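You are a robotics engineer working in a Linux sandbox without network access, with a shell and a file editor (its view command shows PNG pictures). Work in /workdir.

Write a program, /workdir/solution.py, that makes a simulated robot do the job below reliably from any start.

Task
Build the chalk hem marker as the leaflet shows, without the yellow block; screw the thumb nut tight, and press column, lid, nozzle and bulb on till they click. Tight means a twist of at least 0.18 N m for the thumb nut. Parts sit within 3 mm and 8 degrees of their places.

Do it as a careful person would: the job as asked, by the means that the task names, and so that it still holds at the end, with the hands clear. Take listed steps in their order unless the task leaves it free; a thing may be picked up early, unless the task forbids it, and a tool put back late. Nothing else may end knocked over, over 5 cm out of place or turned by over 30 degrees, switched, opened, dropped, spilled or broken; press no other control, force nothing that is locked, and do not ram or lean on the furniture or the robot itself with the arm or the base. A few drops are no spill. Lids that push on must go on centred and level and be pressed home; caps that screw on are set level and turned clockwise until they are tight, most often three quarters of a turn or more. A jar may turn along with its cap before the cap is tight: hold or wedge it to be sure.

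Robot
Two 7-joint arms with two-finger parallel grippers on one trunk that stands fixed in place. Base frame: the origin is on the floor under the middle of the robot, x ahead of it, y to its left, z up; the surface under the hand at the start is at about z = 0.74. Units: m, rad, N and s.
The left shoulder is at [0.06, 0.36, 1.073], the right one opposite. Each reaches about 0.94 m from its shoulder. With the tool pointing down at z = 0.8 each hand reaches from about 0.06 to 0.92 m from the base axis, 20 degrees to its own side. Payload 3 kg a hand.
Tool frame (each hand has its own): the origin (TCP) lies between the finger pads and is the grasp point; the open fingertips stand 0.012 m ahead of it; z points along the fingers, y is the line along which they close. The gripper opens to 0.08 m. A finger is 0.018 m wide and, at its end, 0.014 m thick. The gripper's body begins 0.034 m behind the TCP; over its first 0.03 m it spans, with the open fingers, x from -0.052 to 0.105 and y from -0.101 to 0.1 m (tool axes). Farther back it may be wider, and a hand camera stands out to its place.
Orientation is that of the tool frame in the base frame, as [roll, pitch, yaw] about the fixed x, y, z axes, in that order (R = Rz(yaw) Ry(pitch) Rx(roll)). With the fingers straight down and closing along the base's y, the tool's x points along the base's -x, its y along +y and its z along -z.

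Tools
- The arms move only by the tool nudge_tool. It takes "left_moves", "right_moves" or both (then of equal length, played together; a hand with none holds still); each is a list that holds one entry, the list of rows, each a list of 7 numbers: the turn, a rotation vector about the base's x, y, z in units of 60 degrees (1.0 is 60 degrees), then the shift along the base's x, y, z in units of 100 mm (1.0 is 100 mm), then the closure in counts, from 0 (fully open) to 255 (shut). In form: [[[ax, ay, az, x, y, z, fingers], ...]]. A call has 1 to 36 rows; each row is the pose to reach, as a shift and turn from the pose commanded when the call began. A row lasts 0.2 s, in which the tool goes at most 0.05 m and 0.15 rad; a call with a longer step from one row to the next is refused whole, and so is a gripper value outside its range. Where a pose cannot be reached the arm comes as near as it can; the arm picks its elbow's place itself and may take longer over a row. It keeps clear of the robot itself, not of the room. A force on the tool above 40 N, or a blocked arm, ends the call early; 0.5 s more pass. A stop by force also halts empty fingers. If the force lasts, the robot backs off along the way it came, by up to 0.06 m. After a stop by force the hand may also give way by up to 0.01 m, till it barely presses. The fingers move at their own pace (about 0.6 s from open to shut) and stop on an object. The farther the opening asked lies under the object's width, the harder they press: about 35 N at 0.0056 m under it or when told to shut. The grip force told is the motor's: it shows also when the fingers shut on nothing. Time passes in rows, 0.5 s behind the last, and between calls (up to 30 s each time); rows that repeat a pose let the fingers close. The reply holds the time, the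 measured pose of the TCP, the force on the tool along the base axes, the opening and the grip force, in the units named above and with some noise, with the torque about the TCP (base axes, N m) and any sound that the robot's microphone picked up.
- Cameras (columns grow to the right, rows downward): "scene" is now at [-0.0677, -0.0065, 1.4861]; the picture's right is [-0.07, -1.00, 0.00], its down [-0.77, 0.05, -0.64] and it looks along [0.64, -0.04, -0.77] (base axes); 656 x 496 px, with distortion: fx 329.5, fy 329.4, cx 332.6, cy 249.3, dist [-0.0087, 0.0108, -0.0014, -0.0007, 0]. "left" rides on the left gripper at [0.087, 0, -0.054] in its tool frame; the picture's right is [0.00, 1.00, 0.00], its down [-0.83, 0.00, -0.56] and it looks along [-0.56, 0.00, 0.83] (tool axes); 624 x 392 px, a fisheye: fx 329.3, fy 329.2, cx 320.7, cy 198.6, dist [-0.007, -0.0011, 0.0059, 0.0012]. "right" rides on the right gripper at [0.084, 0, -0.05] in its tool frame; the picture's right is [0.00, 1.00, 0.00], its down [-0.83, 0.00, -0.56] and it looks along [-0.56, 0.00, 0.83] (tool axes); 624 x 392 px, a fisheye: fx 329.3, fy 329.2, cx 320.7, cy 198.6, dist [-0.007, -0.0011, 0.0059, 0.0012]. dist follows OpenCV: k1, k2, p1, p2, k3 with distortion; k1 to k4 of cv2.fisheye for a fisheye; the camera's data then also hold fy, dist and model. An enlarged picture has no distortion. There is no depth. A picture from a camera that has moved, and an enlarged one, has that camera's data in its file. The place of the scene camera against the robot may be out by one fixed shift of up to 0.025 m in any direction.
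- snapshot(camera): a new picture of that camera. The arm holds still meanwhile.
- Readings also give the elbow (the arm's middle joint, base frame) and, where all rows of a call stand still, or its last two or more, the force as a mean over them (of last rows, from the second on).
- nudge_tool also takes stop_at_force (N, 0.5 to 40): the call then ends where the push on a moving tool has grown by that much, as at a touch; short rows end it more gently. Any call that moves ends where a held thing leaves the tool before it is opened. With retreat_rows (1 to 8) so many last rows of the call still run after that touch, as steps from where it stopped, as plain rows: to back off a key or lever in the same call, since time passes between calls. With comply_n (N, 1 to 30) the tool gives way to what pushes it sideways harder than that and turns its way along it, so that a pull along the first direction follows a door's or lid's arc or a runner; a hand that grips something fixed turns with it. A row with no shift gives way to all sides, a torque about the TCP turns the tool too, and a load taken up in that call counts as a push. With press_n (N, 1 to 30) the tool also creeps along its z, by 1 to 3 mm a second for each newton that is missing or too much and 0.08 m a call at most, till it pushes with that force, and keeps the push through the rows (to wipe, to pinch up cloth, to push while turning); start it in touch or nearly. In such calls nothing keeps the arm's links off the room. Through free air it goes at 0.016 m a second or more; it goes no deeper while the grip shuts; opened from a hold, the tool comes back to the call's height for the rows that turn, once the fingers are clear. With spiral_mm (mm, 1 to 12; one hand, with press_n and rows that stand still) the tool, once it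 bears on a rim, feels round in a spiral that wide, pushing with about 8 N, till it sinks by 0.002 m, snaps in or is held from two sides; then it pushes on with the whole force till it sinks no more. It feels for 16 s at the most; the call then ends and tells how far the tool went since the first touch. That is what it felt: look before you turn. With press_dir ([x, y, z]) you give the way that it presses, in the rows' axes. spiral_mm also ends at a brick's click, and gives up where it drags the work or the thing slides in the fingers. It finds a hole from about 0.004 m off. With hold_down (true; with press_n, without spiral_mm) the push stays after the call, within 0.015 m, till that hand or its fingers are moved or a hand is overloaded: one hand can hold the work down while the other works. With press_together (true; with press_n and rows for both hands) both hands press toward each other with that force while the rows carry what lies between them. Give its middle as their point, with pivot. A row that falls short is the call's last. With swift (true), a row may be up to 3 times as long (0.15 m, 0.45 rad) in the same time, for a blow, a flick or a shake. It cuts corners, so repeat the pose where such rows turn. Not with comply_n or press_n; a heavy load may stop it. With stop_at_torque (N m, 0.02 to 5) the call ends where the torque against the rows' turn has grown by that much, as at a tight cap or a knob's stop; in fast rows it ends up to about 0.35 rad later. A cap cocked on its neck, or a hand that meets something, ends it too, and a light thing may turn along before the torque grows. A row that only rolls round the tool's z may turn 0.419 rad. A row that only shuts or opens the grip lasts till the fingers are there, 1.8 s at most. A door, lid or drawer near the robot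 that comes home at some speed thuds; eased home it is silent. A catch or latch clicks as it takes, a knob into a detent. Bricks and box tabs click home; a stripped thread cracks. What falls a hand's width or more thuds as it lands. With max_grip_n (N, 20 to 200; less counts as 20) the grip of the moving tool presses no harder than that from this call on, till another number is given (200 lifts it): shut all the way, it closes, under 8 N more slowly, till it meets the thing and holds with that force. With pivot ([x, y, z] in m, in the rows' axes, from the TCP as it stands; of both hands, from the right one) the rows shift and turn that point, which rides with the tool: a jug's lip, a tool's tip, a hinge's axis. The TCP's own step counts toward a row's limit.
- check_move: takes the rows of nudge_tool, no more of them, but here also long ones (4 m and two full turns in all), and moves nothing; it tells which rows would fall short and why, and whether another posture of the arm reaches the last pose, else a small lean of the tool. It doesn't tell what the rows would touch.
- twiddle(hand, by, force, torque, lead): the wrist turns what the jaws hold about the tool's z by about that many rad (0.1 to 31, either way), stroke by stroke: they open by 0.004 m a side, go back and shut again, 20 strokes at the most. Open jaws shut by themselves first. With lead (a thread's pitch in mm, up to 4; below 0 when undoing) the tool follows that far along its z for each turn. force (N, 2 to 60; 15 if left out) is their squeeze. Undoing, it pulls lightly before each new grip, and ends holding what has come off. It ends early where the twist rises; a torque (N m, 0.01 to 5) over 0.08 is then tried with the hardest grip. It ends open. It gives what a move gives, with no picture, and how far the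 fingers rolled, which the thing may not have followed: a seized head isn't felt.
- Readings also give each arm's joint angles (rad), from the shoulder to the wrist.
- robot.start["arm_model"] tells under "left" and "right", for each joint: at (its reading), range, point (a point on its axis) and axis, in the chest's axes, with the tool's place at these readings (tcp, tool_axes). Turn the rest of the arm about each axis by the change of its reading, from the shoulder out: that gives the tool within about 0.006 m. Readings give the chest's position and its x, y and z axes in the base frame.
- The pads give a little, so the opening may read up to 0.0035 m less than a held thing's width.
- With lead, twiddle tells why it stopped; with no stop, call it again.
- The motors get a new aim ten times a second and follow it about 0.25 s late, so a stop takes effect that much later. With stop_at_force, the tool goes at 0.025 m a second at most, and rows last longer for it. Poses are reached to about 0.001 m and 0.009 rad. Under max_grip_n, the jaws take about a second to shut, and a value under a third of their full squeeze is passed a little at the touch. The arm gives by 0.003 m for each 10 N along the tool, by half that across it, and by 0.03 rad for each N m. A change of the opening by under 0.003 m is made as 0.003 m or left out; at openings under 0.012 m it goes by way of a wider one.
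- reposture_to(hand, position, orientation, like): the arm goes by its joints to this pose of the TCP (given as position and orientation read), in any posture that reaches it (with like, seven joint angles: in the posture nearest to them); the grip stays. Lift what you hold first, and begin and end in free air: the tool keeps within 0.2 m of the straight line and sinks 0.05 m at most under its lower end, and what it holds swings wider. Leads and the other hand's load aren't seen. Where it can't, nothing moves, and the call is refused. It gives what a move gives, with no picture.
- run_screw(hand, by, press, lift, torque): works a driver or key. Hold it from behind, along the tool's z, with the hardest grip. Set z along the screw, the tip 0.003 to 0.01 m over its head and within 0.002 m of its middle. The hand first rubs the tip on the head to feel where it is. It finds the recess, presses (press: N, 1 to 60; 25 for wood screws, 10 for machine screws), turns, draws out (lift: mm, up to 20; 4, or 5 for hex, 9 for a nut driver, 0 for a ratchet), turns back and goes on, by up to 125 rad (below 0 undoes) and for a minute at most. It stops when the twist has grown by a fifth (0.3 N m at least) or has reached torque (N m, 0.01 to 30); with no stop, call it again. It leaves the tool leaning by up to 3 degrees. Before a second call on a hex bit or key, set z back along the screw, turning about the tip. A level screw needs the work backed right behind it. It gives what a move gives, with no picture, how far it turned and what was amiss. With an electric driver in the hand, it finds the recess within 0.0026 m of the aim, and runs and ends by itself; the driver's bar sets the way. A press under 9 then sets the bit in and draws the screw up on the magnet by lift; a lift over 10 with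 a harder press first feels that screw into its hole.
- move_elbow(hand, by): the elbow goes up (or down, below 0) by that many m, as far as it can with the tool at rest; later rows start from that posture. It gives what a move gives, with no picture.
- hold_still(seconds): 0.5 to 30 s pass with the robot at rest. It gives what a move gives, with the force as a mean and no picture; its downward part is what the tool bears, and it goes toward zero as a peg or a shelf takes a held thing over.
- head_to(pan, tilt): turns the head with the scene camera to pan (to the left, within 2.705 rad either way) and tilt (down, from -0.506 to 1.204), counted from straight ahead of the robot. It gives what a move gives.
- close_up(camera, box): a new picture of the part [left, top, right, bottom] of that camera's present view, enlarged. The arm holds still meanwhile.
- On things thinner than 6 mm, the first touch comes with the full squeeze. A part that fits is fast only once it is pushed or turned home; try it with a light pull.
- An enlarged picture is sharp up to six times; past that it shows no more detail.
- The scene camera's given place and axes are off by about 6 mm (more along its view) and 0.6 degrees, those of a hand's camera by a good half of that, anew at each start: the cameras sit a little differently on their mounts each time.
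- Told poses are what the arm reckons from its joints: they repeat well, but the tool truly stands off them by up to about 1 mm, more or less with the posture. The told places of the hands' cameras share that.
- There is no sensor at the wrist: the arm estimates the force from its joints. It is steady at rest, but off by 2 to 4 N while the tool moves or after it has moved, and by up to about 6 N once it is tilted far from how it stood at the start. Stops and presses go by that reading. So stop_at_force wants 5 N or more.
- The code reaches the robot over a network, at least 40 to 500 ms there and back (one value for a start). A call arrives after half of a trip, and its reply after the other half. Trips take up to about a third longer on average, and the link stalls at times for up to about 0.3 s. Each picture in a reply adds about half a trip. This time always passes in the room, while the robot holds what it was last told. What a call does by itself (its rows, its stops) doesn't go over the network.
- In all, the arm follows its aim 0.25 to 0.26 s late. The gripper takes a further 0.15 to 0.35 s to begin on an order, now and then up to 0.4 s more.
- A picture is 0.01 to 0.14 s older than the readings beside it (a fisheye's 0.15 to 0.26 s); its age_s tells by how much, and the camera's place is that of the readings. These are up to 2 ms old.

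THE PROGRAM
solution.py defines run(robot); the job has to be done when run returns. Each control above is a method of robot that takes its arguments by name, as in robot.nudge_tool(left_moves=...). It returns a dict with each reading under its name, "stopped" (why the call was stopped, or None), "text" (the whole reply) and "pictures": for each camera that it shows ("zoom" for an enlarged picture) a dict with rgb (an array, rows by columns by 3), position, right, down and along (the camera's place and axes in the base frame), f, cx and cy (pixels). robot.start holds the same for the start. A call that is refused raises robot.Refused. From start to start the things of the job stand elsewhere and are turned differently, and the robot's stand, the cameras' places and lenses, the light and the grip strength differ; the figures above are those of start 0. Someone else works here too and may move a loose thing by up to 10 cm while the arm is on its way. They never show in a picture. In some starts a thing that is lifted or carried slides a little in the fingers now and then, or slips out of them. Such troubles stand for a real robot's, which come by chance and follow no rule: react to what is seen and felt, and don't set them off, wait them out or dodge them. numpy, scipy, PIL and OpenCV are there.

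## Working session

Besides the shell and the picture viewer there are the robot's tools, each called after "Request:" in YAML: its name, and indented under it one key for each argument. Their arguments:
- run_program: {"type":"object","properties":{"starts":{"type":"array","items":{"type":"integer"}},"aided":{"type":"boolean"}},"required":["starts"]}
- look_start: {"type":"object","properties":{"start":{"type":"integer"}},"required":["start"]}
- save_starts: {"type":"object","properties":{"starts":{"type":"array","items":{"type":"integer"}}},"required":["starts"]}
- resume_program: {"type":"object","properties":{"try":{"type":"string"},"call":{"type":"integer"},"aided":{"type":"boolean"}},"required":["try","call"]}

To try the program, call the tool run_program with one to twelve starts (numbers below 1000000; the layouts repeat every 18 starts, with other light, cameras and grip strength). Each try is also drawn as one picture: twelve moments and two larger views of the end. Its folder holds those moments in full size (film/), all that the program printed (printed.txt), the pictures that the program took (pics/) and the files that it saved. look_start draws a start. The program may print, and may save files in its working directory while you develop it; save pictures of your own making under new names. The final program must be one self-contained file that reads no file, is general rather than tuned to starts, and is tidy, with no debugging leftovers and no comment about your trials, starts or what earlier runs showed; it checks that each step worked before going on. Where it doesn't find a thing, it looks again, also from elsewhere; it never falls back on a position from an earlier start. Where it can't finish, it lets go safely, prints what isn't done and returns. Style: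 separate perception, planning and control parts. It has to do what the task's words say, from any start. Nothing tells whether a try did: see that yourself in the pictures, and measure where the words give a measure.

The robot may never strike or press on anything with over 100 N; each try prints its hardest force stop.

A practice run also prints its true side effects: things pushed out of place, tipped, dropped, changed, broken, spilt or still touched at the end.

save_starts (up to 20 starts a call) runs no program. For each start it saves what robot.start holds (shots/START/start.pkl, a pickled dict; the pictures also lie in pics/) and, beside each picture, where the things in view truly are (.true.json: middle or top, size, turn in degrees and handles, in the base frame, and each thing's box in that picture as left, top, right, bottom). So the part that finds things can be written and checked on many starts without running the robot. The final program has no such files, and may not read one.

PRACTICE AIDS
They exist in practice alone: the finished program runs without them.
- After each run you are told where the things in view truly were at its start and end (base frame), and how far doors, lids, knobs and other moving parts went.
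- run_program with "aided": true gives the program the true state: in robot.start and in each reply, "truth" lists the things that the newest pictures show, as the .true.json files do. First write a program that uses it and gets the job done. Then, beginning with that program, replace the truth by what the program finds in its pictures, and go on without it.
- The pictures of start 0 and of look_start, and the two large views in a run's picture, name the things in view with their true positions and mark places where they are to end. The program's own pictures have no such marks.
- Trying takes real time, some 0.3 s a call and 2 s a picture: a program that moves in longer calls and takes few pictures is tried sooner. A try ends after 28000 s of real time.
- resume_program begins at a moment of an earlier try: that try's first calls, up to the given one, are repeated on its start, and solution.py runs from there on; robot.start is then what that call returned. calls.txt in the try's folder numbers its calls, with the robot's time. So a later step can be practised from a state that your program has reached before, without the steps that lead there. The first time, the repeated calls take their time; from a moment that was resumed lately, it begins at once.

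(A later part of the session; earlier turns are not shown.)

```bash
cd /workdir; cat src/20_mesh.py src/25_parts.py src/27_world.py src/28_steps.py
```

```text
# =============================================================================
# Geometry: shapes
# =============================================================================

COLOURS = ("any", "red", "blue", "brass", "green", "black", "cream", "white", "wood", "grey")


def disc(radius, sides=32):
    angles = np.arange(sides) * 2 * np.pi / sides
    return radius * np.c_[np.cos(angles), np.sin(angles)]


def oblong(half_x, half_y=None, corner=0.0):
    half_y = half_x if half_y is None else half_y
    signs = np.array([[1, 1], [-1, 1], [-1, -1], [1, -1]])
    if not corner:
        return signs * [half_x, half_y]
    arcs = disc(corner, 20)
    return np.array([sign * [half_x - corner, half_y - corner] + arcs[(5 * k + j) % 20]
                     for k, sign in enumerate(signs) for j in range(6)])


def loft(sections, colour, at=(0, 0), fillet=0.0, hollow=False):
    """A solid through (outline, height) sections, given from below, outside first.

    A hollow solid closes back onto its first section, any other gets two caps.
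    colour is one name, or one for each band between sections.
    """
    rings = [np.c_[np.asarray(outline, float) + at, np.full(len(outline), z)]
             for outline, z in sections]
    colours = [colour] * (len(rings) - 1) if isinstance(colour, str) else list(colour)
    if hollow:
        rings, colours = rings + rings[:1], colours + colours[:1]
    else:
        caps = [np.tile(ring.mean(0), (len(ring), 1)) for ring in (rings[0], rings[-1])]
        rings, colours = caps[:1] + rings + caps[1:], colours[:1] + colours + colours[-1:]
    return np.array(rings) * MM, [COLOURS.index(c) for c in colours], fillet * MM


def lathe(profile, colour, outline=disc, **options):
    """A loft whose sections are one outline at the (size, height) pairs of a profile."""
    return loft([(outline(size), z) for size, z in profile], colour, **options)


def prism(outline, bottom, top, colour, **options):
    return loft([(outline, bottom), (outline, top)], colour, **options)


class Shape:
    """A union of lofts, as triangles, as edges that a camera can see, and as surface points."""

    def __init__(self, *solids, spacing=2.5 * MM):
        triangles, colours, edges = [], [], []
        for rings, band_colours, fillet in solids:
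            a, b = rings[:-1], np.roll(rings[:-1], -1, 1)
            d, c = rings[1:], np.roll(rings[1:], -1, 1)
            normal = unit(np.cross(c - a, d - b))
            colour = np.repeat(np.array(band_colours)[:, None], rings.shape[1], 1)
            for corners in ((a, b, c), (a, c, d)):
                triangles.append(np.stack(corners, 2).reshape(-1, 3, 3))
                colours.append(colour.ravel())
            for end, axis in ((b, 0), (d, 1)):
                pair = normal, np.roll(normal, 1, axis)
                tints = colour, np.roll(colour, 1, axis)
                convex = np.sum(((a + b + c + d) / 4 - a) * pair[1], -1) < 1e-9
                edges.append(np.dstack([a, end, *pair, *tints, convex, fillet * convex]).reshape(-1, 16))
        triangles, colours, edges = map(np.concatenate, (triangles, colours, edges))
        area = np.cross(triangles[:, 1] - triangles[:, 0], triangles[:, 2] - triangles[:, 0]) / 2
        real = np.linalg.norm(area, axis=1) > 1e-12
        self.triangles, self.normals = triangles[real], unit(area[real])
        self._keep_edges(edges)
        self._spread_points(np.linalg.norm(area[real], axis=1), colours[real], spacing)
        self.corners = np.unique(self.triangles.reshape(-1, 3).round(7), axis=0)
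        self.probes = np.r_[self.corners, self.points[::len(self.points) // 300 + 1]]
        self.middle = (self.corners.min(0) + self.corners.max(0)) / 2
        self.radius = np.linalg.norm(self.corners - self.middle, axis=1).max()

    def _keep_edges(self, edges):
        bend = np.sum(edges[:, 6:9] * edges[:, 9:12], 1)
        painted = edges[:, 12] != edges[:, 13]
        long = np.linalg.norm(edges[:, :3] - edges[:, 3:6], axis=1) > 1e-6
        keep = long & (painted | (bend < 0.9999))
        edges = edges[keep]
        self.edge_ends = edges[:, :6].reshape(-1, 2, 3)
        self.edge_normals = edges[:, 6:12].reshape(-1, 2, 3)
        self.edge_colours = edges[:, 12:14].astype(int)
        self.edge_convex = edges[:, 14] > 0
        self.edge_fillet = edges[:, 15]
        self.edge_crease = (painted | (bend < np.cos(35 * DEG)))[keep]

    def _spread_points(self, areas, colours, spacing):
        count = int(areas.sum() / spacing ** 2) + 1
        steps = np.arange(count)
        face = np.searchsorted(np.cumsum(areas), (steps + 0.5) / count * areas.sum())
        share = (steps[:, None] * [0.7548776662, 0.5698402910] + 0.5) % 1
        share = np.where(share.sum(1, keepdims=True) > 1, 1 - share, share)
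        a, b, c = self.triangles[face].transpose(1, 0, 2)
        self.points = a + share[:, :1] * (b - a) + share[:, 1:] * (c - a)
        self.point_normals, self.point_colours = self.normals[face], colours[face]


def resampled(polygon, pieces):
    """The polygon with each side cut into so many pieces, to loft it to a round outline."""
    ends = np.roll(polygon, -1, 0)
    return np.array([a + (b - a) * k / pieces for a, b in zip(polygon, ends) for k in range(pieces)])


def square_tube(half, height, colour, fillet=0.65):
    return lathe([(half, 0), (half, height), (7.5, height), (7.5, 0)], colour, oblong, fillet=fillet, hollow=True)


def square_peg(half, chamfer, bottom, top, at):
    return lathe([(half, bottom), (half, top - chamfer), (half - chamfer, top)], "any", oblong, at=at)


def rounded_bar(half_x, half_y, bottom, top, radius, colour):
    steps = [(radius * (1 - np.sin(a * DEG)), radius * (1 - np.cos(a * DEG))) for a in (10, 35, 62, 90)]
    levels = [(inset, bottom + rise) for inset, rise in steps] + [(inset, top - rise) for inset, rise in steps[::-1]]
    return loft([(oblong(half_x - inset, half_y - inset, radius - inset), z) for inset, z in levels], colour)


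# Each shape has its origin in the middle of its underside and stands as it does in the marker.
BASE_HALF, BASE_TOP = np.array([0.08, 0.055]), 13.4
BASE_PEG, CUP, NOZZLE_PEG, BULB_PEG = (48, 12), (-44, 4), (-44, -36), (-92, 4)
PLATE = [(-14, 19.9), (-29, 26.9), (-100.6, 20.6), (-105.5, 15.8), (-105.5, -12.2), (-56, -47.9), (-30.3, -47.9),
         (-14, -13.7)]
FAN = [(4.9, -9), (-4.9, -9), (-11.9, -33), (-11.9, -35.9), (11.9, -35.9), (11.9, -33)]
BULB = [(8.95, 0), (8.95, 12), (7.95, 12.01), (9.55, 14), (12.5, 18), (15.7, 23), (17.8, 28), (18.9, 33),
        (19, 38), (18.15, 43), (16.5, 47), (13.5, 51), (9.3, 54), (3, 55.9)]
NOZZLE = [(resampled(oblong(half), 6), z) for half, z in ((4.4, 10), (4.4, 0), (9, 0), (9, 49))] \
    + [(np.roll(disc(radius, 24), -3, 0), z) for radius, z in ((4.15, 49), (3.45, 48.3), (3.45, 40))]
SHAPES = {
    "base": Shape(prism(oblong(80, 55, 14), 2.5, BASE_TOP, "green", fillet=1),
                  prism(oblong(65, 40), 0, 2.5, "any"),
                  square_peg(7, 1.6, BASE_TOP, 28, BASE_PEG), spacing=4 * MM),
    "column": Shape(prism(oblong(14.1), 0, 18, "any", fillet=0.7),
                    lathe([(7, 18), (7, 108), (5, 110)], "cream", oblong),
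                    lathe([(3, 110), (3, 123.5), (2, 125)], "any")),
    "blue block": Shape(square_tube(13, 28, "blue")),
    "red block": Shape(square_tube(13, 14.1, "red")),
    "yellow block": Shape(square_tube(13, 20, "brass")),
    "carriage": Shape(square_tube(13.95, 30, "green", fillet=0.8),
                      prism(PLATE, 0, 5, "green", fillet=1),
                      lathe([(19.5, 5), (19.5, 15.1), (16.7, 15.1), (16.7, 5)], "green", at=CUP, hollow=True, fillet=0.5),
                      square_peg(4, 1.2, 5, 15, NOZZLE_PEG),
                      lathe([(3.95, 5), (3.95, 12.4), (2.8, 15)], "brass", at=BULB_PEG)),
    "sleeve": Shape(square_tube(11.9, 22.1, "black")),
    "nut": Shape(loft([(resampled(disc(15.1, 12), 3), 0), (resampled(disc(15.1, 12), 3), 11.05),
                       (disc(3.3, 36), 11.05), (disc(3.3, 36), 0)], "brass", hollow=True)),
    "jar": Shape(lathe([(14.7, 0), (16, 1.6), (16, 13), (16, 27), (16, 34), (13.5, 34), (13.5, 41), (12.7, 42),
                        (10.75, 42), (10.75, 26)], ["white"] * 2 + ["blue"] + ["white"] * 5 + ["any"])),
    "sieve": Shape(lathe([(8.85, 0), (9.8, 0.95), (9.8, 13), (8.75, 13), (8.75, 10.5)], "brass")),
    "lid": Shape(lathe([(17.2, 0), (17.2, 14), (16.2, 15), (4.15, 15), (3.45, 14.3), (3.45, 8), (14, 8), (14, 0)],
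                       "black", hollow=True)),
    "nozzle": Shape(loft(NOZZLE, "cream"), prism(FAN, 0, 6.1, "cream", fillet=0.9)),
    "pipe": Shape(rounded_bar(6, 27, 8, 20, 2.5, "brass"),
                  *[lathe([(1.8, 0), (2.75, 1.9), (2.75, 8)], "brass", at=(0, y)) for y in (-20, 20)]),
    "bulb": Shape(lathe(BULB, ["black"] * 2 + ["red"] * 11)),
}

FINGER = Shape(prism([(9, 0), (9, 14), (-9, 14), (-9, 0)], -6.5, 10, "black"),
               loft([([(10.5, 14), (10.5, 26), (-10.5, 26), (-10.5, 14)], -34),
                     ([(10.3, 16), (10.3, 26), (-10.3, 26), (-10.3, 16)], -22),
                     ([(9, 8), (9, 16), (-9, 16), (-9, 8)], -6.5)], "any"))
OPEN_PADS = Shape(*[loft([(side * (oblong(8.8, thick / 2) + (0, 40.2 + thick / 2)), z)
                          for thick, z in ((8.55, -6.1), (9.8, 8.9))], "black") for side in (1, -1)])
PAD_MIDDLE, PAD_HALF = 3 * MM, 8.8 * MM     # the middle of a pad lies this far ahead of the TCP
PALM = Shape(prism(oblong(21, 102), -100, -33, "any"), spacing=20 * MM)


def finger_poses(gap):
    return [frame(side * gap / 2 * Y, np.diag([side, side, 1.0])) for side in (1, -1)]


def hand_bodies(tool, gap):
    """The parts of a hand that its own camera sees."""
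    return [(FINGER, tool @ pose) for pose in finger_poses(gap)] + [(PALM, tool)]


# The work board: origin in the middle of its top, x across it (away from the robot), y along it.
BOARD_HALF = np.array([0.16, 0.40])
BOARD_THICKNESS = 0.009
BOARD_TOP = 0.749
BOARD = Shape(prism(oblong(*BOARD_HALF / MM), -0.2, 0, "grey"), spacing=50 * MM)
BOARD_RIM = np.c_[resampled(oblong(*BOARD_HALF), 200), np.zeros(800)]
SHAPES["rests"] = Shape(prism(oblong(32, 14), 0, 12, "wood", at=(90, -270)),
                        lathe([(3.5, 0), (3.5, 9)], "wood", at=(92, -160)))

# The leaflet leans back on its stand: origin on the table under its lower edge, x away from the robot.
LEAFLET_SHEET = frame(rotation=turn(30 * DEG * Y))
LEAFLET_COLUMNS = np.linspace(-201.5, 201.5, 6) * MM      # the lines between its panels, on the sheet
LEAFLET_ROWS = np.linspace(12, 274, 4) * MM
SHAPES["leaflet"] = Shape(loft([(oblong(96, 210) + (96, 0), 0), (oblong(3, 210) + (156, 0), 265)], "any"),
                          spacing=7 * MM)


class World:
    """What is known of the table: the board's pose, and the poses of the things that were found."""

    def __init__(self, board):
        self.board = board
        self.poses = {"rests": board}
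        self.built = ["base"]       # the parts that are together

    def bodies(self, without=()):
        return [(SHAPES[name], pose) for name, pose in self.poses.items() if name not in without]

    def screens(self, without=()):
        """All that can hide something from a camera."""
        return self.bodies(without) + [(BOARD, shifted(self.board, -MM * Z))]

    def middle(self, name):
        return carry(self.poses[name], SHAPES[name].middle)

    def off_board(self, points):
        """How far points lie outside the board's outline (below 0: inside)."""
        return (np.abs(carry(inverse(self.board), points)[..., :2]) - BOARD_HALF).max(-1)

    def floor(self, points):
        """Height of the board, or of the table beside it, under points."""
        return self.board[2, 3] - BOARD_THICKNESS * (self.off_board(points) > 0)

    def over_ground(self, points):
        """Distance of points from the table, the board and the base plate (below 0: inside)."""
        slabs = [(self.board, BOARD_HALF)]
        if "base" in self.poses:
            slabs.append((shifted(self.poses["base"], BASE_TOP * MM * Z), BASE_HALF))
        distance = points[..., 2] - (self.board[2, 3] - BOARD_THICKNESS)
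        for top, half in slabs:
            local = carry(inverse(top), points)
            beside, above = (np.abs(local[..., :2]) - half).max(-1), local[..., 2]
            outside = np.hypot(np.maximum(beside, 0), np.maximum(above, 0))
            distance = np.minimum(distance, outside + np.minimum(np.maximum(beside, above), 0))
        return distance

    def rested(self, shape, pose):
        """The pose raised or lowered till the shape just touches the board or the table."""
        points = carry(pose, shape.probes)
        return shifted(pose, (self.floor(points) - points[:, 2]).max() * Z)

    def without(self, names):
        """A copy that knows nothing of these things."""
        world = World(self.board)
        world.poses = {name: pose for name, pose in self.poses.items() if name not in names}
        return world

    def move(self, motion):
        self.board = motion @ self.board
        self.poses = {name: motion @ pose for name, pose in self.poses.items()}

    def correct(self, name, pose):
        """Takes a built part's new pose; the others follow it along the board."""
        old = self.poses[name]
        spin = turn(turn_vector(pose[:3, :3] @ old[:3, :3].T)[2] * Z)
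        motion = turned(frame((pose - old)[:3, 3] * (1, 1, 0)), spin, pose[:3, 3])
        self.poses.update({other: motion @ self.poses[other] for other in self.built})
        self.poses[name] = pose


ROUND = 24      # the symmetry that stands for a round thing


@dataclass
class Pinch:
    """Two faces by which the pads may take a part (lengths in mm)."""
    width: float
    low: float              # the stretch of the part's height that they cover
    high: float
    breadth: float = 0      # half their breadth; 0 on a round part
    spin: float = 0         # the pads close along the part's y, turned so many degrees about its z
    tip: float = 0          # and tipped by so many toward its z


@dataclass
class Step:
    """One step of the leaflet (lengths in mm)."""
    name: str
    on: str                 # the part that takes it
    place: tuple            # its origin in that part's frame
    entry: float            # how far over its place it first meets what guides it
    symmetry: int           # how many turns about its axis leave it alike
    pinches: list
    drop: float = 0         # how far it may slide down its guide once it is let go
    fixing: str = "rests"   # or "clicks", or "screws"
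    righting: float = 20    # let go with this lean (degrees), it settles on its foot


def square(width, low, high):
    return [Pinch(width, low, high, width / 2, spin) for spin in (0, 90)]


STEPS = [
    Step("column", "base", (*BASE_PEG, BASE_TOP), 14.6, 4, square(14, 70, 107)[:1], fixing="clicks", righting=0),
    Step("blue block", "column", (0, 0, 18), 107, 4, square(26, 0, 28)[:1], drop=48),
    Step("red block", "column", (0, 0, 46), 79, 4, square(26, 0, 14)[:1], drop=34),
    Step("carriage", "column", (0, 0, 60), 65, 1, square(28, 12, 30), drop=4, righting=10),
    Step("sleeve", "column", (0, 0, 90), 35, 4, square(24, 0, 22)[:1]),
    Step("nut", "column", (0, 0, 112), 13, ROUND, [Pinch(29.5, 0, 11)], fixing="screws", righting=30),
    Step("jar", "carriage", (*CUP, 5), 10, ROUND, [Pinch(32, 12, 34)], righting=10),
    Step("sieve", "jar", (0, 0, 26), 16, ROUND, [Pinch(19.6, 1, 13)], drop=13, righting=30),
    Step("lid", "jar", (0, 0, 34), 8, ROUND, [Pinch(34.4, 0, 14)], fixing="clicks", righting=30),
    Step("nozzle", "carriage", (*NOZZLE_PEG, 5), 10, 1, square(18, 16, 49), fixing="clicks", righting=5),
    Step("pipe", "carriage", (-44, -16, 46), 8, 2, [Pinch(12, 10, 18, 10, 90), Pinch(54, 10, 18, 4)], righting=0),
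    Step("bulb", "carriage", (*BULB_PEG, 5), 10, ROUND,
         [Pinch(38, 30, 41), Pinch(39.5, 31, 40, tip=25), Pinch(39.5, 31, 40, tip=-25), Pinch(56, 24, 32, 4, tip=90)],
         fixing="clicks", righting=0),
]
STEP_OF = {step.name: step for step in STEPS}
SYMMETRY = {"base": 1, "yellow block": 4, **{step.name: step.symmetry for step in STEPS}}
TWO_WAY_UP = ("blue block", "red block", "yellow block", "sleeve", "nut")
MAIN_COLOUR = {name: COLOURS[np.bincount(SHAPES[name].point_colours)[1:].argmax() + 1] for name in SYMMETRY}
MAIN_COLOUR["jar"] = "blue"


def spins(symmetry):
    """The poses about z that leave a part of this symmetry alike."""
    return np.array([frame(rotation=turn(2 * np.pi * k / symmetry * Z)) for k in range(symmetry)])


def nearest_spin(pose, symmetry, like):
    """The same part, with its frame spun to agree best with another frame."""
    local = pose[:3, :3].T @ like[:3, :3]
    angle = np.arctan2(local[1, 0] - local[0, 1], local[0, 0] + local[1, 1])
    if symmetry != ROUND:
        angle = np.round(angle * symmetry / (2 * np.pi)) * 2 * np.pi / symmetry
    return pose @ frame(rotation=turn(angle * Z))


def seat_of(step, world):
    """Where a step's part belongs, going by the parts that take it."""
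    seat = world.poses[step.on] @ frame(np.array(step.place) * MM)
    if step.name == "pipe":
        ends = [carry(world.poses[name], (0, 0, SHAPES[name].corners[:, 2].max())) for name in ("lid", "nozzle")]
        middle = np.mean(ends, 0)
        rotation = swing(seat[:3, 1], unit(ends[0] - ends[1])) @ seat[:3, :3]
        return frame(middle - step.entry * MM * rotation[:, 2], rotation)
    return seat
```

```bash
cd /workdir; cat src/30_fit.py
```

```text
# =============================================================================
# Perception: pictures and edge fitting
# =============================================================================

def colour_likeness(rgb):
    """How much white-balanced pixels (board grey = 1) look like each of COLOURS, from 0 to 1."""
    hsv = cv2.cvtColor(np.ascontiguousarray(rgb, np.float32), cv2.COLOR_RGB2HSV)
    hue, sat, value = hsv[..., 0], hsv[..., 1], hsv[..., 2]

    def near(middle, width):
        return ramp(np.abs((hue - middle + 180) % 360 - 180), width + 8, width)

    lit = ramp(value, 0.08, 0.18)
    return np.stack([
        np.ones_like(hue),
        near(3, 12) * ramp(sat, 0.35, 0.5) * lit,
        near(215, 18) * ramp(sat, 0.18, 0.32) * lit,
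        near(42, 9) * ramp(sat, 0.45, 0.6) * lit,
        near(150, 28) * ramp(sat, 0.1, 0.18) * lit,
        ramp(value, 0.7, 0.45) * np.maximum(ramp(sat, 0.45, 0.3), 1 - lit),
        near(38, 18) * ramp(sat, 0.05, 0.1) * ramp(sat, 0.45, 0.35) * ramp(value, 0.3, 0.5),
        ramp(sat, 0.25, 0.15) * ramp(value, 0.45, 0.8),
        near(32, 6) * ramp(sat, 0.25, 0.35) * lit,
        ramp(sat, 0.14, 0.07) * ramp(value, 1.35, 1.15) * ramp(value, 0.4, 0.55)], -1)


class View:
    """An enlarged picture with its camera's pose, and the hand that it was taken from."""

    def __init__(self, picture, tool, mount, grey=(128, 128, 128), hand_bodies=()):
        self.f = picture["f"]
        self.centre = np.array([picture["cx"], picture["cy"]])
        self.image = cv2.GaussianBlur(picture["rgb"].astype(np.float32), (0, 0), 0.9)
        self.size = np.array(self.image.shape[1::-1])
        self.tool, self.mount = tool, mount
        self.grey = np.asarray(grey, np.float32)
        self.hand_bodies = list(hand_bodies)

    @property
    def camera(self):
        return self.tool @ self.mount

    def project(self, points):
        local = carry(inverse(self.camera), points)
        return self.f * local[..., :2] / np.maximum(local[..., 2:], 1e-3) + self.centre

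    def rays(self, pixels):
        flat = (np.asarray(pixels, float) - self.centre) / self.f
        return np.concatenate([flat, np.ones_like(flat[..., :1])], -1) @ self.camera[:3, :3].T

    def at_height(self, pixels, z):
        rays, eye = self.rays(pixels), self.camera[:3, 3]
        return eye + rays * (z - eye[2]) / np.minimum(rays[..., 2:], -1e-3)

    def inside(self, pixels, border=3):
        return np.all((pixels >= border) & (pixels < self.size - border), -1)

    def pixel_size(self, point):
        return max(carry(inverse(self.camera), point)[2], 1e-3) / self.f

    def sample(self, pixels):
        pixels = pixels.astype(np.float32)
        return cv2.remap(self.image, pixels[..., 0], pixels[..., 1], cv2.INTER_LINEAR,
                         borderMode=cv2.BORDER_REPLICATE)


def hidden(eye, points, bodies):
    """Which points the (shape, pose) bodies hide from the eye."""
    result = np.zeros(len(points), bool)
    for shape, pose in bodies:
        back = inverse(pose)
        origin = carry(back, eye)
        rays = (points - eye) @ pose[:3, :3]
        centre = shape.middle - origin
        along = np.clip(rays @ centre / np.sum(rays * rays, 1), 0, 1)
        near = np.linalg.norm(rays * along[:, None] - centre, axis=1) < shape.radius
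        near = np.flatnonzero(near & ~result)
        if not len(near):
            continue
        corners = shape.triangles - origin
        depth = np.sum(corners[:, 0] * shape.normals, 1)
        front = depth < 0
        corners, rays = corners[front], rays[near].astype(np.float32)
        hit = rays @ shape.normals[front].T.astype(np.float32) < depth[front]
        for k in range(3):
            hit &= rays @ np.cross(corners[:, k], corners[:, k - 1]).T.astype(np.float32) >= 0
        result[near] = hit.any(1)
    return result


def edge_points(shape, index, share, eye):
    """Where a shape's edges show from an eye in its frame, allowing for their fillets."""
    start, end = shape.edge_ends[index].transpose(1, 0, 2)
    sharp = start + share[:, None] * (end - start)
    first, second = shape.edge_normals[index].transpose(1, 0, 2)
    outward, tangent = unit(first + second), unit(end - start)
    across = unit(np.cross(tangent, eye - sharp))
    across *= np.where(np.sum(across * outward, 1) < 0, -1, 1)[:, None]
    rim = np.sum(first * (eye - sharp), 1) * np.sum(second * (eye - sharp), 1) < 0
    fillet = shape.edge_fillet[index, None]
    axis = sharp - outward * fillet / np.maximum(np.sum(outward * first, 1), 0.3)[:, None]
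    return axis + fillet * np.where(rim[:, None], across, outward), sharp + 0.15 * MM * outward, across, rim


@dataclass
class Outline:
    """Points on the visible edges of a shape in one view."""
    index: np.ndarray       # which edge of the shape
    share: np.ndarray       # how far along that edge
    points: np.ndarray      # in the shape's frame
    pixels: np.ndarray
    normals: np.ndarray     # in the picture; outward on a rim
    rim: np.ndarray         # the surface turns away here
    colours: np.ndarray     # of the faces that meet here
    length: float           # of all that shows, in pixels


def outline(shape, pose, view, others=(), count=260):
    """Samples the edges that a shape shows in a view, where neither it nor others hide them."""
    eye = carry(inverse(pose), view.camera[:3, 3])
    facing = np.einsum("efk,ek->ef", shape.edge_normals, eye - shape.edge_ends[:, 0]) > 0
    shows = np.where(facing.all(1), shape.edge_crease, facing.any(1) & shape.edge_convex)
    ends = view.project(carry(pose, shape.edge_ends))
    lengths = np.minimum(np.linalg.norm(ends[:, 1] - ends[:, 0], axis=1), 2000) * shows
    total = np.cumsum(lengths)
    count = int(np.clip(total[-1] / 2.5, 2, 1.6 * count))
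    marks = (np.arange(count) + 0.5) / count * total[-1]
    index = np.minimum(np.searchsorted(total, marks), len(total) - 1)
    share = 1 - (total[index] - marks) / np.maximum(lengths[index], 1e-9)
    points, lifted, across, rim = edge_points(shape, index, share, eye)
    pixels = view.project(carry(pose, points))
    tangents = unit(ends[index, 1] - ends[index, 0])
    normals = np.c_[tangents[:, 1], -tangents[:, 0]]
    out = view.project(carry(pose, points + 0.1 * MM * across)) - pixels
    normals *= np.where(np.sum(normals * out, 1) < 0, -1, 1)[:, None]
    keep = np.flatnonzero(view.inside(pixels))
    lifted = carry(pose, lifted + 0.3 * MM * unit(eye - lifted))[keep]
    keep = keep[~hidden(view.camera[:3, 3], lifted, [(shape, pose), *others, *view.hand_bodies])]
    return Outline(index[keep], share[keep], points[keep], pixels[keep], normals[keep], rim[keep],
                   shape.edge_colours[index[keep]], total[-1] * len(keep) / count)


def edge_candidates(view, line, reach, keep=4):
    """The picture's best edges within reach pixels across each outline point: offsets and weights."""
    step = max(1.0, reach / 14)
    offsets = np.arange(-int(reach / step) - 3, int(reach / step) + 4) * step
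    along = np.c_[-line.normals[:, 1], line.normals[:, 0]]
    across = line.pixels[:, None] + offsets[:, None] * line.normals[:, None]
    profile = np.mean([view.sample(across + k * along[:, None]) for k in (-3, -1.5, 0, 1.5, 3)], 0)
    slope = np.zeros(profile.shape[:2], np.float32)
    slope[:, 1:-1] = np.linalg.norm(profile[:, 2:] - profile[:, :-2], axis=2) / 2
    before, here, after = slope[:, 2:-4], slope[:, 3:-3], slope[:, 4:-2]
    peak = (here >= before) & (here > after) & view.inside(across[:, 3:-3], 1)
    fine = 0.5 * (before - after) / np.minimum(before - 2 * here + after, -1e-6)
    likeness = np.take_along_axis(colour_likeness(profile / view.grey), line.colours[:, None], 2).max(2)
    inner, outer = likeness[:, :-6], likeness[:, 6:]
    match = np.where(line.rim[:, None], inner * (1 - 0.3 * outer), 0.7 * np.maximum(inner, outer))
    strength = np.maximum(here - 1.0, 0)
    weights = peak * strength / (strength + 3.0) * (0.15 + 0.85 * match)
    best = np.argsort(-weights, 1)[:, :keep]
    places = offsets[3:-3] + np.clip(fine, -1, 1) * step
    return np.take_along_axis(places, best, 1), np.take_along_axis(weights, best, 1)


class Matches:
    """The picture edges near one shape's outline in one view, as terms of a least-squares fit."""

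    def __init__(self, shape, pose, view, others, reach):
        self.view, self.reach = view, reach
        self.line = outline(shape, pose, view, others)
        self.count = len(self.line.points)
        if self.count:
            self.offsets, self.weights = edge_candidates(view, self.line, reach)

    def residuals(self, pose, sigma):
        """Distances in pixels to the likeliest edges, their weights, and the gradient of each distance."""
        line, camera = self.line, self.view.camera
        points = carry(pose, line.points)
        local = carry(inverse(camera), points)
        moved = np.sum((self.view.project(points) - line.pixels) * line.normals, 1)
        errors = self.offsets - moved[:, None]
        weights = self.weights / (1 + (errors / sigma) ** 2) ** 2
        rows, best = np.arange(self.count), weights.argmax(1)
        slant = np.sum(line.normals * local[:, :2], 1) / local[:, 2]
        gradient = (np.c_[line.normals, -slant] * self.view.f / local[:, 2:]) @ camera[:3, :3].T
        return errors[rows, best], weights[rows, best], points, gradient

    def support(self, pose, tolerance):
        """For each outline point, how well a picture edge bears it out (0 to 1)."""
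        _, weights, _, _ = self.residuals(pose, 2 * tolerance)
        return ramp(weights, 0.03, 0.3)


@dataclass
class Fit:
    pose: np.ndarray
    support: float = 0.0    # share of the outline that the pictures bear out
    count: int = 0
    spread: np.ndarray = None   # covariance of shift and turn


def fit_pose(shape, pose, views, slack, others=(), reach=3 * MM, prior=None, axes=None, pivot=None):
    """Moves a shape till its edges lie on those of the pictures.

    slack holds the expected errors of the prior pose: three shifts of the pivot
    and three turns, along the given axes. reach is how far edges are sought.
    """
    prior = pose if prior is None else prior
    pivot = shape.middle if pivot is None else pivot
    scale = np.kron(np.eye(2), np.eye(3) if axes is None else axes.T) / np.asarray(slack)[:, None]
    stiffness = scale.T @ scale
    sizes = [view.pixel_size(carry(pose, pivot)) for view in views]
    floor = 3.0 * min(sizes)
    reaches = [reach]
    while reaches[-1] > floor:
        reaches.append(max(reaches[-1] * 0.45, floor))
    normal = stiffness
    for span in reaches + [floor]:
        sets = [Matches(shape, pose, view, others, max(span / size, 3.0)) for view, size in zip(views, sizes)]
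        sets = [m for m in sets if m.count >= 8]
        for narrowing in (0.8, 0.6, 0.45, 0.35):
            middle = carry(pose, pivot)
            drift = np.r_[middle - carry(prior, pivot), turn_vector(pose[:3, :3] @ prior[:3, :3].T)]
            normal, pull = stiffness.copy(), -stiffness @ drift
            for matches in sets:
                sigma = max(matches.reach * narrowing, 1.2)
                errors, weights, points, gradient = matches.residuals(pose, sigma)
                rows = np.c_[gradient, np.cross(points - middle, gradient)]
                weighted = rows.T * weights / (1.5 * sigma) ** 2
                normal += weighted @ rows
                pull += weighted @ errors
            step = np.linalg.solve(normal, pull)
            pose = shifted(turned(pose, turn(step[3:]), middle), step[:3])
    if not sets:
        return Fit(pose, spread=np.linalg.inv(normal))
    support = np.concatenate([m.support(pose, max(1.0, 0.15 * MM / m.view.pixel_size(middle))) for m in sets])
    return Fit(pose, float(support.mean()), len(support), np.linalg.inv(normal))
```

```bash
cd /workdir; cat src/35_find.py
```

```text
# =============================================================================
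# Perception: finding things
# =============================================================================

def mosaic(views):
    """One View of all that the first one shows, with the detail of the others (same camera pose)."""
    whole = copy.copy(views[0])
    scale = np.mean([view.f for view in views[1:]]) / whole.f
    whole.f, whole.centre, whole.size = whole.f * scale, whole.centre * scale, (whole.size * scale).astype(int)
    total, weights = 0, 0
    for k, view in enumerate(views):
        zoom = whole.f / view.f
        warp = np.c_[np.eye(2) * zoom, whole.centre - view.centre * zoom]
        inner = np.zeros(view.image.shape[:2], np.uint8)
        inner[2:-2, 2:-2] = 1
        weight = np.minimum(cv2.distanceTransform(inner, cv2.DIST_L1, 3), 20) * (1.0 if k else 1e-3) + (0 if k else 1e-6)
        weight = cv2.warpAffine(weight, warp, tuple(whole.size))[..., None] + 1e-9 * (k == 0)
        total = total + weight * cv2.warpAffine(view.image, warp, tuple(whole.size), borderMode=cv2.BORDER_REPLICATE)
        weights = weights + weight
    whole.image = (total / weights).astype(np.float32)
    return whole


def without_lines(view, width):
    """The view without light lines thinner than so many pixels, such as the board's grid."""
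    plain = copy.copy(view)
    plain.image = cv2.morphologyEx(view.image, cv2.MORPH_OPEN, np.ones((width, width)))
    return plain


def find_board(view):
    """The work board: a grey oblong on the lighter table. Gives its Fit."""
    cell = 0.005
    xs, ys = np.arange(0.1, 1.25, cell), np.arange(-0.85, 0.85, cell)
    grid = np.stack(np.broadcast_arrays(xs[:, None], ys, BOARD_TOP), -1)
    top = view.sample(view.project(grid))
    light = top.mean(2)
    table = np.median(top[light > np.percentile(light, 80)], 0)
    tint = top / table
    like = ramp(tint.mean(2), 0.9, 0.78) * ramp(tint.mean(2), 0.25, 0.4) * ramp(tint[..., 0] - tint[..., 2], 0.08, 0.03)
    offsets = np.stack(np.meshgrid(*[np.arange(-95, 96) * cell] * 2, indexing="ij"), -1)
    found = []
    for yaw in np.arange(-24, 25, 2) * DEG:
        beyond = (np.abs(offsets @ turn(yaw * Z)[:2, :2]) - BOARD_HALF).max(-1)
        kernel = np.where(np.abs(beyond) < 0.025, -np.sign(beyond), 0).astype(np.float32)
        response = cv2.filter2D(like.astype(np.float32), -1, kernel)
        best = np.unravel_index(response.argmax(), response.shape)
        found.append((response[best], yaw, best))
    _, yaw, best = max(found)
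    pose = frame(grid[best], turn(yaw * Z))
    view.grey = board_grey(view, World(pose))
    view = without_lines(view, 7)
    slack = [0.02] * 3 + [0.6 * DEG, 0.6 * DEG, 3 * DEG]
    return max((fit_pose(BOARD, shifted(pose, rise * ray), [view], slack, reach=0.015, prior=pose)
                for ray in [unit(view.camera[:3, 3] - pose[:3, 3])] for rise in (-0.025, 0, 0.025)),
               key=lambda fit: fit.support)


def board_grey(view, world):
    """The board's colour in a view, as a white balance for its camera."""
    spots = carry(world.board, [(x, y, 0) for x in np.linspace(-0.15, 0.15, 31) for y in np.linspace(-0.39, 0.39, 79)])
    pixels = view.project(spots)
    seen = view.inside(pixels) & ~hidden(view.camera[:3, 3], spots, world.bodies() + view.hand_bodies)
    return np.median(view.sample(pixels[seen][None])[0], 0) if seen.sum() > 30 else view.grey


def find_leaflet(view, world):
    """The leaflet's pose, by its print and then by the lines between its panels, and how well they show."""
    light = view.image.mean(2)
    ink = np.minimum(cv2.morphologyEx(light, cv2.MORPH_BLACKHAT, np.ones((9, 9))) / light.clip(20), 0.15) / 0.15

    def best_pose(around, xs, ys, yaws, blur, inked, blank):
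        poses = around @ np.array([frame((x, y, 0), rotation) for rotation in turn(yaws[:, None] * DEG * Z)
                                   for x in xs for y in ys])
        probes = carry(LEAFLET_SHEET, inked + blank)
        pixels = view.project(probes @ poses[:, :3, :3].transpose(0, 2, 1) + poses[:, None, :3, 3]).astype(np.float32)
        seen = cv2.remap(cv2.GaussianBlur(ink, (0, 0), blur), pixels[..., 0], pixels[..., 1], cv2.INTER_LINEAR)
        scores = seen[:, :len(inked)].mean(1) - seen[:, len(inked):].mean(1)
        return poses[scores.argmax()], scores.max()

    def lines(off):
        return [(0, y + off, z) for y in LEAFLET_COLUMNS for z in np.linspace(0.02, 0.27, 14)] \
            + [(0, y, z + off) for z in LEAFLET_ROWS for y in np.linspace(-0.195, 0.195, 22)]

    inside = [(0, y, z) for y in np.linspace(-0.2, 0.2, 16) for z in np.linspace(0.015, 0.29, 10)]
    around = [(0, y, z) for y in (-0.225, 0.225) for z in np.linspace(0.05, 0.29, 10)] \
        + [(0, y, 0.32) for y in np.linspace(-0.2, 0.2, 10)]
    pose, _ = best_pose(shifted(world.board, -BOARD_THICKNESS * Z), np.arange(0.15, 0.42, 0.01),
                        np.arange(-0.3, 0.3, 0.01), np.arange(-28, 29, 4), 6, inside, around)
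    steps = np.arange(-30, 31, 2) * MM
    return best_pose(pose, steps, steps, np.arange(-8, 8.1, 0.7), 1.2, lines(0), lines(5 * MM) + lines(-5 * MM))


@functools.lru_cache(None)
def attitudes(name):
    """The rotations in which a part can rest on a level top, in steps of yaw; upright ones first."""
    shape, symmetry = SHAPES[name], SYMMETRY[name]
    hull = ConvexHull(shape.corners)
    planes = hull.equations
    depth = -(planes[:, :3] @ shape.points.mean(0) + planes[:, 3])
    feet = shape.points.mean(0) + depth[:, None] * planes[:, :3]
    stable = np.flatnonzero((feet @ planes[:, :3].T + planes[:, 3]).max(1) < 1e-7)
    downs = [-Z]
    for down in planes[stable[np.argsort(depth[stable])], :3]:
        alike = spins(symmetry)[:, :3, :3] @ down
        if name in TWO_WAY_UP:
            alike = np.r_[alike, alike * (1, 1, -1)]
        if (alike @ np.array(downs).T).max() < np.cos(14 * DEG):
            downs.append(down)
    count = 4 * int(np.clip(shape.radius / (4 * MM), 5, 9))
    rotations = []
    for down in downs:
        lay = turn(np.pi * X) if down[2] > 0.999 else swing(down, -Z)
        yaws = np.arange(count) * 2 * np.pi / count
        if abs(down[2]) > 0.999:
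            yaws = yaws[:max(count // symmetry, 1)]
        rotations += [turn(yaw * Z) @ lay for yaw in yaws]
    return rotations


@dataclass
class Sighting:
    name: str
    pose: np.ndarray
    score: float
    worth: float    # the score with a bonus for explaining more of the picture

    @property
    def middle(self):
        return carry(self.pose, SHAPES[self.name].middle)


def rate(name, pose, view, others=()):
    """How well a picture bears out a part at a pose, from 0 to 1: by its edges, and by its colours."""
    shape = SHAPES[name]
    size = view.pixel_size(carry(pose, shape.middle))
    matches = Matches(shape, pose, view, others, max(3.0, 0.6 * MM / size))
    eye = view.camera[:3, 3]
    pick = np.flatnonzero((np.sum(shape.point_normals * unit(carry(inverse(pose), eye) - shape.points), 1) > 0.2)
                          & (shape.point_colours > 0))
    pick = pick[::len(pick) // 150 + 1]
    points = carry(pose, shape.points[pick] + 0.3 * MM * shape.point_normals[pick])
    pixels = view.project(points)
    seen = view.inside(pixels) & ~hidden(eye, points, [(shape, pose), *others, *view.hand_bodies])
    if matches.count < 15 or seen.sum() < 0.15 * len(pick):
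        return 0.0
    likeness = colour_likeness(view.sample(pixels[seen][None]) / view.grey)[0]
    fill = likeness[np.arange(seen.sum()), shape.point_colours[pick[seen]]].mean()
    line = matches.line
    beside = line.pixels + line.normals * max(2.5, 1.5 * MM / size)
    beside_points = eye + view.rays(beside) * size * view.f * 1.5
    free = line.rim & ~hidden(eye, beside_points, [(shape, pose), *others, *view.hand_bodies])
    spill = 0.0
    if free.any():
        likeness = colour_likeness(view.sample(beside[free][None]) / view.grey)[0]
        spill = likeness[:, COLOURS.index(MAIN_COLOUR[name])].mean() * (MAIN_COLOUR[name] != "cream")
    return float(matches.support(pose, max(1.0, 0.2 * MM / size)).mean() * np.sqrt(fill) * (1 - spill))


class Finder:
    """Looks for loose parts in one view: colour suggests places, templates poses, and fits decide."""

    CELL = 1.2 * MM     # the size of a pixel in the coarse search
    SLIDE = 14          # how many of them a template slides each way

    def __init__(self, view, world, focus):
        self.view, self.world = view, world
        self.known = world.screens()
        self.zoom = min(view.pixel_size(focus) / self.CELL, 1.0)
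        image = cv2.resize(view.image, None, fx=self.zoom, fy=self.zoom, interpolation=cv2.INTER_AREA)
        self.likeness = colour_likeness(image / view.grey)
        plain = cv2.morphologyEx(image, cv2.MORPH_OPEN, np.ones((3, 3))) / view.grey
        dx, dy = (cv2.Sobel(plain, -1, k, 1 - k, scale=0.125) for k in (1, 0))
        slopes = np.array([np.linalg.norm(dx * np.cos(a) + dy * np.sin(a), axis=2) for a in np.arange(8) * np.pi / 8])
        strongest = slopes.max(0)
        edges = (slopes / (strongest + 1e-6)) ** 4 * strongest / (strongest + 0.04) * (strongest > 0.012)
        edges = np.array([cv2.GaussianBlur(channel, (0, 0), 0.9) for channel in edges])
        self.maps = np.concatenate([edges, self.likeness.transpose(2, 0, 1)])
        self.open = self._open_ground()
        self.busy = cv2.dilate(((strongest > 0.04) & self.open).astype(np.uint8), np.ones((7, 7)))

    def _open_ground(self):
        """The pixels that show the table and nothing that is known already."""
        mask = np.zeros(self.likeness.shape[:2], np.uint8)
        rows, columns = np.indices(mask.shape)
        ground = carry(inverse(self.world.board),
                       self.view.at_height(np.dstack([columns, rows]) / self.zoom, self.world.board[2, 3]))
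        mask[(ground[..., 0] > -0.195) & (ground[..., 0] < 0.5) & (np.abs(ground[..., 1]) < 0.56)] = 1
        for shape, pose in self.world.bodies() + self.view.hand_bodies:
            corners = carry(pose, shape.triangles)
            ahead = (carry(inverse(self.view.camera), corners)[..., 2] > 0.01).all(1)
            for triangle in (self.view.project(corners[ahead]) * self.zoom).round().astype(np.int32):
                cv2.fillConvexPoly(mask, triangle, 0)
        self.rim = cv2.dilate((np.abs(self.world.off_board(carry(self.world.board, ground)) - 0.002) < 0.006)
                              .astype(np.uint8), np.ones((3, 3))) > 0
        return cv2.erode(mask, np.ones((5, 5))) > 0

    def seeds(self, name, count):
        """Pixels about which the part's colour gathers."""
        shape, colour = SHAPES[name], COLOURS.index(MAIN_COLOUR[name])
        like = self.likeness[..., colour] * self.open
        if MAIN_COLOUR[name] == "cream":
            like = like * self.busy * ~self.rim
        like = cv2.morphologyEx(like, cv2.MORPH_OPEN, np.ones((3, 3)))
        spread = np.clip(0.4 * shape.radius / self.CELL, 4, 14)
        mass = cv2.GaussianBlur(like, (0, 0), spread)
        side = 2 * int(2.2 * spread) + 1
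        peaks = np.argwhere((mass == cv2.dilate(mass, np.ones((side, side)))) & (mass > 0.1))
        peaks = peaks[np.argsort(-mass[tuple(peaks.T)])][:count]
        return peaks[:, ::-1] / self.zoom

    def guesses(self, name, pixel):
        """Resting poses that put the part's colour at a pixel; at the board's edge also tipped over it."""
        shape, world = SHAPES[name], self.world
        tinted = shape.points[shape.point_colours == COLOURS.index(MAIN_COLOUR[name])].mean(0)
        for rotation in attitudes(name):
            height = (rotation @ tinted)[2] - (shape.corners @ rotation[2]).min()
            spot = self.view.at_height(pixel, world.board[2, 3] + height)
            tips = [np.eye(3)]
            if abs(world.off_board(spot)) < 0.7 * shape.radius + 5 * MM:
                local = carry(inverse(world.board), spot)[:2]
                axis = (np.abs(local) - BOARD_HALF).argmax()
                hinge = np.cross(Z, world.board[:3, axis] * np.sign(local[axis]))
                most = np.arcsin(min(BOARD_THICKNESS / shape.radius, 0.5))
                tips += [turn(angle * hinge) for angle in np.arange(most, 6 * DEG, -14 * DEG)]
            for tip in tips:
                yield frame(spot - tip @ rotation @ tinted, tip @ rotation)

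    def grounded(self, name, pose):
        """The pose moved along the line of sight to where the part rests best, and how well it does."""
        ray = carry(pose, SHAPES[name].middle) - self.view.camera[:3, 3]
        lowest = carry(pose, SHAPES[name].corners)[:, 2].min() - self.world.board[2, 3]
        levels = np.r_[0, np.linspace(-BOARD_THICKNESS, 0, 4)[:-1], BASE_TOP * MM]
        poses = [shifted(pose, (level - lowest) * ray / min(ray[2], -0.02)) for level in levels]
        poises = poise(name, poses, self.world)
        return poses[poises.argmax()], poises.max()

    def on_ray(self, pose, point, pixel):
        """The pose slid level till one of its points shows at a pixel."""
        now = carry(pose, point)
        return shifted(pose, self.view.at_height(pixel, now[2]) - now)

    def slid(self, name, pose, slide):
        """The best score of the part's template near a pose, and the pose where it has it."""
        shape, view = SHAPES[name], self.view
        line = outline(shape, pose, view, count=45)
        front = (shape.point_normals @ unit(carry(inverse(pose), view.camera[:3, 3])) > 0.2) & (shape.point_colours > 0)
        pick = np.flatnonzero(front)[::front.sum() // 30 + 1]
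        if len(line.pixels) < 12:
            return 0.0, pose
        channels = np.r_[np.round(np.arctan2(line.normals[:, 1], line.normals[:, 0]) * 8 / np.pi).astype(int) % 8,
                         8 + shape.point_colours[pick]]
        pixels = np.r_[line.pixels, view.project(carry(pose, shape.points[pick]))]
        columns, rows = ((pixels + 0.5) * self.zoom - 0.5).round().astype(int).T
        shifts = np.arange(-slide, slide + 1)
        values = self.maps[channels[:, None, None], np.clip(rows[:, None] + shifts, 0, self.maps.shape[1] - 1)[..., None],
                           np.clip(columns[:, None] + shifts, 0, self.maps.shape[2] - 1)[:, None]]
        weights = np.where(line.rim, 1.0, 0.5)
        scores = np.tensordot(weights / weights.sum(), values[:len(weights)], 1) * (0.2 + values[len(weights):].mean(0))
        row, column = np.unravel_index(scores.argmax(), scores.shape)
        pixel = view.project(carry(pose, shape.middle)) + shifts[[column, row]] / self.zoom
        return scores[row, column], self.on_ray(pose, shape.middle, pixel)

    def sighting(self, name, pixel):
        """The best Sighting of a part near a pixel."""
        shape, ranked = SHAPES[name], []
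        slide = self.SLIDE + int(0.2 * shape.radius / self.CELL)
        for pose in self.guesses(name, pixel):
            score, pose = self.slid(name, pose, slide)
            ranked.append((score * usual(name, pose), pose))
        ranked = sorted(ranked, key=lambda entry: -entry[0])[:30]
        ranked = [(score, *self.grounded(name, pose)) for score, pose in ranked]
        ranked.sort(key=lambda entry: -entry[0] * entry[2])
        tried, found = [], []
        for score, pose, _ in ranked:
            if len(tried) == 6 or (tried and score < 0.6 * ranked[0][0]):
                break
            if sum(angle_between(pose[:3, 2], other[:3, 2]) < 35 * DEG for other in tried) < (3 if found else 1):
                tried.append(pose)
                found.append(self.fitted(name, pose))
        return max(found, key=lambda sighting: sighting.worth)

    def fitted(self, name, pose):
        pose = fit_resting(name, pose, [self.view], self.world)
        score = rate(name, pose, self.view, self.known) * usual(name, pose) * poise(name, [pose], self.world)[0]
        return Sighting(name, pose, score, score * outline(SHAPES[name], pose, self.view, self.known).length ** 0.2)

    def again(self, name, pose):
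        """The Sighting of a part that is thought to be near a pose."""
        return self.fitted(name, self.slid(name, pose, 8)[1])

    def search(self, names):
        """The best Sightings of the parts, no two in one place."""
        found = []
        for name in names:
            rivals = sum(MAIN_COLOUR[name] == MAIN_COLOUR[other] for other in SYMMETRY if other not in self.world.poses)
            found += [self.sighting(name, pixel) for pixel in self.seeds(name, rivals + 2)]
        chosen = {}
        for sighting in sorted(found, key=lambda s: -s.score):
            if sighting.name not in chosen and sighting.score > SIGHTED and not any(
                    overlap(sighting, other) for other in chosen.values()):
                chosen[sighting.name] = sighting
        return chosen


SIGHTED, SURE = 0.35, 0.65      # scores from which a part counts as seen, and as seen well


def find_parts(view, world, names, focus):
    """Adds those of the parts that a view shows to the world: the large ones first, as they hide others."""
    sightings = {}
    large = [[name] for name in ("base", "column", "carriage") if name in names]
    for group in large + [[name for name in names if [name] not in large]]:
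        for name, sighting in (Finder(view, world, focus).search(group) if group else {}).items():
            world.poses[name], sightings[name] = sighting.pose, sighting
    return sightings


def locate(name, view, world):
    """The Sighting of a part in a view of its last known place, or None."""
    finder = Finder(view, world.without([name]), world.middle(name))
    found = [finder.again(name, world.poses[name]), *finder.search([name]).values()]
    best = max(found, key=lambda sighting: sighting.worth)
    return best if best.score > SIGHTED else None


def fit_held(name, hold, view, others):
    """Fits a part between the fingers, where it may have slid or swung. Gives a Fit in the tool's frame."""
    shape, tool = SHAPES[name], view.tool
    wobble = 5 * DEG if name == "bulb" else 1.5 * DEG
    slack = [2 * MM, 0.7 * MM, 1.5 * MM, wobble, 5 * DEG, wobble]
    slips = [np.eye(4)] + [frame((x * MM, 0, z * MM), turn(swung * DEG * Y))
                           for x, z, swung in itertools.product((0, -5, 5), (0, 5), (0, -14, 14))][1:]
    best = Fit(tool @ hold)
    for slip in slips:
        fit = fit_pose(shape, tool @ slip @ hold, [view], slack, others, 3 * MM, axes=tool[:3, :3],
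                       pivot=carry(inverse(hold), PAD_MIDDLE * Z))
        best = max(best, fit, key=lambda entry: entry.support)
        if best.support > SURE:
            break
    best.pose = inverse(tool) @ best.pose
    return best


def fit_built(name, pose, views, others, shift=2 * MM):
    """Fits a part of the marker, which stands level but may have been pushed along the board."""
    spin = 0.01 * DEG if SYMMETRY[name] == ROUND else 2 * DEG
    slack = [shift, shift, 0.8 * MM, 0.4 * DEG, 0.4 * DEG, spin]
    return max((fit_pose(SHAPES[name], level(pose), views, slack, others, reach) for reach in (shift, 2.5 * shift)),
               key=lambda fit: fit.support)


def calibrate_mount(views):
    """Where a hand's camera truly sits, from views of the open pads in the tool's frame. Gives a Fit of the mount."""
    told = views[0].mount
    fits = [fit_pose(OPEN_PADS, frame(depth * MM * told[:3, 2]), views, [0.006] * 6, reach=5 * MM,
                     prior=np.eye(4), pivot=told[:3, 3]) for depth in (-12, -6, 0, 6, 12)]
    best = max(fits, key=lambda fit: fit.support)
    return Fit(inverse(best.pose) @ told, best.support)


def overlap(first, second):
    """Whether two Sightings claim the same room."""
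    a, b = (carry(s.pose, SHAPES[s.name].points[::3]) for s in (first, second))
    return max(np.mean(cKDTree(p).query(q)[0] < 4 * MM) for p, q in ((a, b), (b, a))) > 0.25


def usual(name, pose):
    """A little less than 1 for a pose in which such a part is seldom found."""
    if name in ("nozzle", "bulb"):
        return 1.0 if abs(pose[2, 2]) < 0.5 or pose[2, 2] > 0.97 else 0.85
    return 1.0 if pose[2, 2] > 0.75 else 0.85


def poise(name, poses, world):
    """How well a part would rest at each pose, from 0.4 to 1: on the ground, and with its weight held."""
    shape, poses = SHAPES[name], np.array(poses)
    points = shape.probes @ poses[:, :3, :3].transpose(0, 2, 1)
    distances = world.over_ground(points + poses[:, None, :3, 3])
    gaps = distances.min(1)
    touching = distances < np.maximum(gaps, 0)[:, None] + 1.5 * MM
    arms = (points - (poses[:, :3, :3] @ shape.points.mean(0))[:, None])[..., :2] @ disc(1, 8).T
    overhang = -np.where(touching[..., None], arms, -1).max(1).min(1)
    return (1 - 0.4 * ramp(np.abs(gaps), 1 * MM, 6 * MM)) * (1 - 0.3 * ramp(overhang, 1.5 * MM, 6 * MM))


def fit_resting(name, pose, views, world):
    """Fits a loose part near a pose; away from the board's edge it keeps close to that pose's lean."""
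    shape = SHAPES[name]
    at_edge = abs(world.off_board(carry(pose, shape.middle))) < shape.radius
    tip = 8 * DEG if at_edge else 2 * DEG
    slack = [5 * MM, 5 * MM, 1.5 * MM if at_edge else 0.8 * MM, tip, tip, 12 * DEG]
    return fit_pose(shape, pose, views, slack, world.screens([name]), 2 * MM + 0.06 * shape.radius).pose
```

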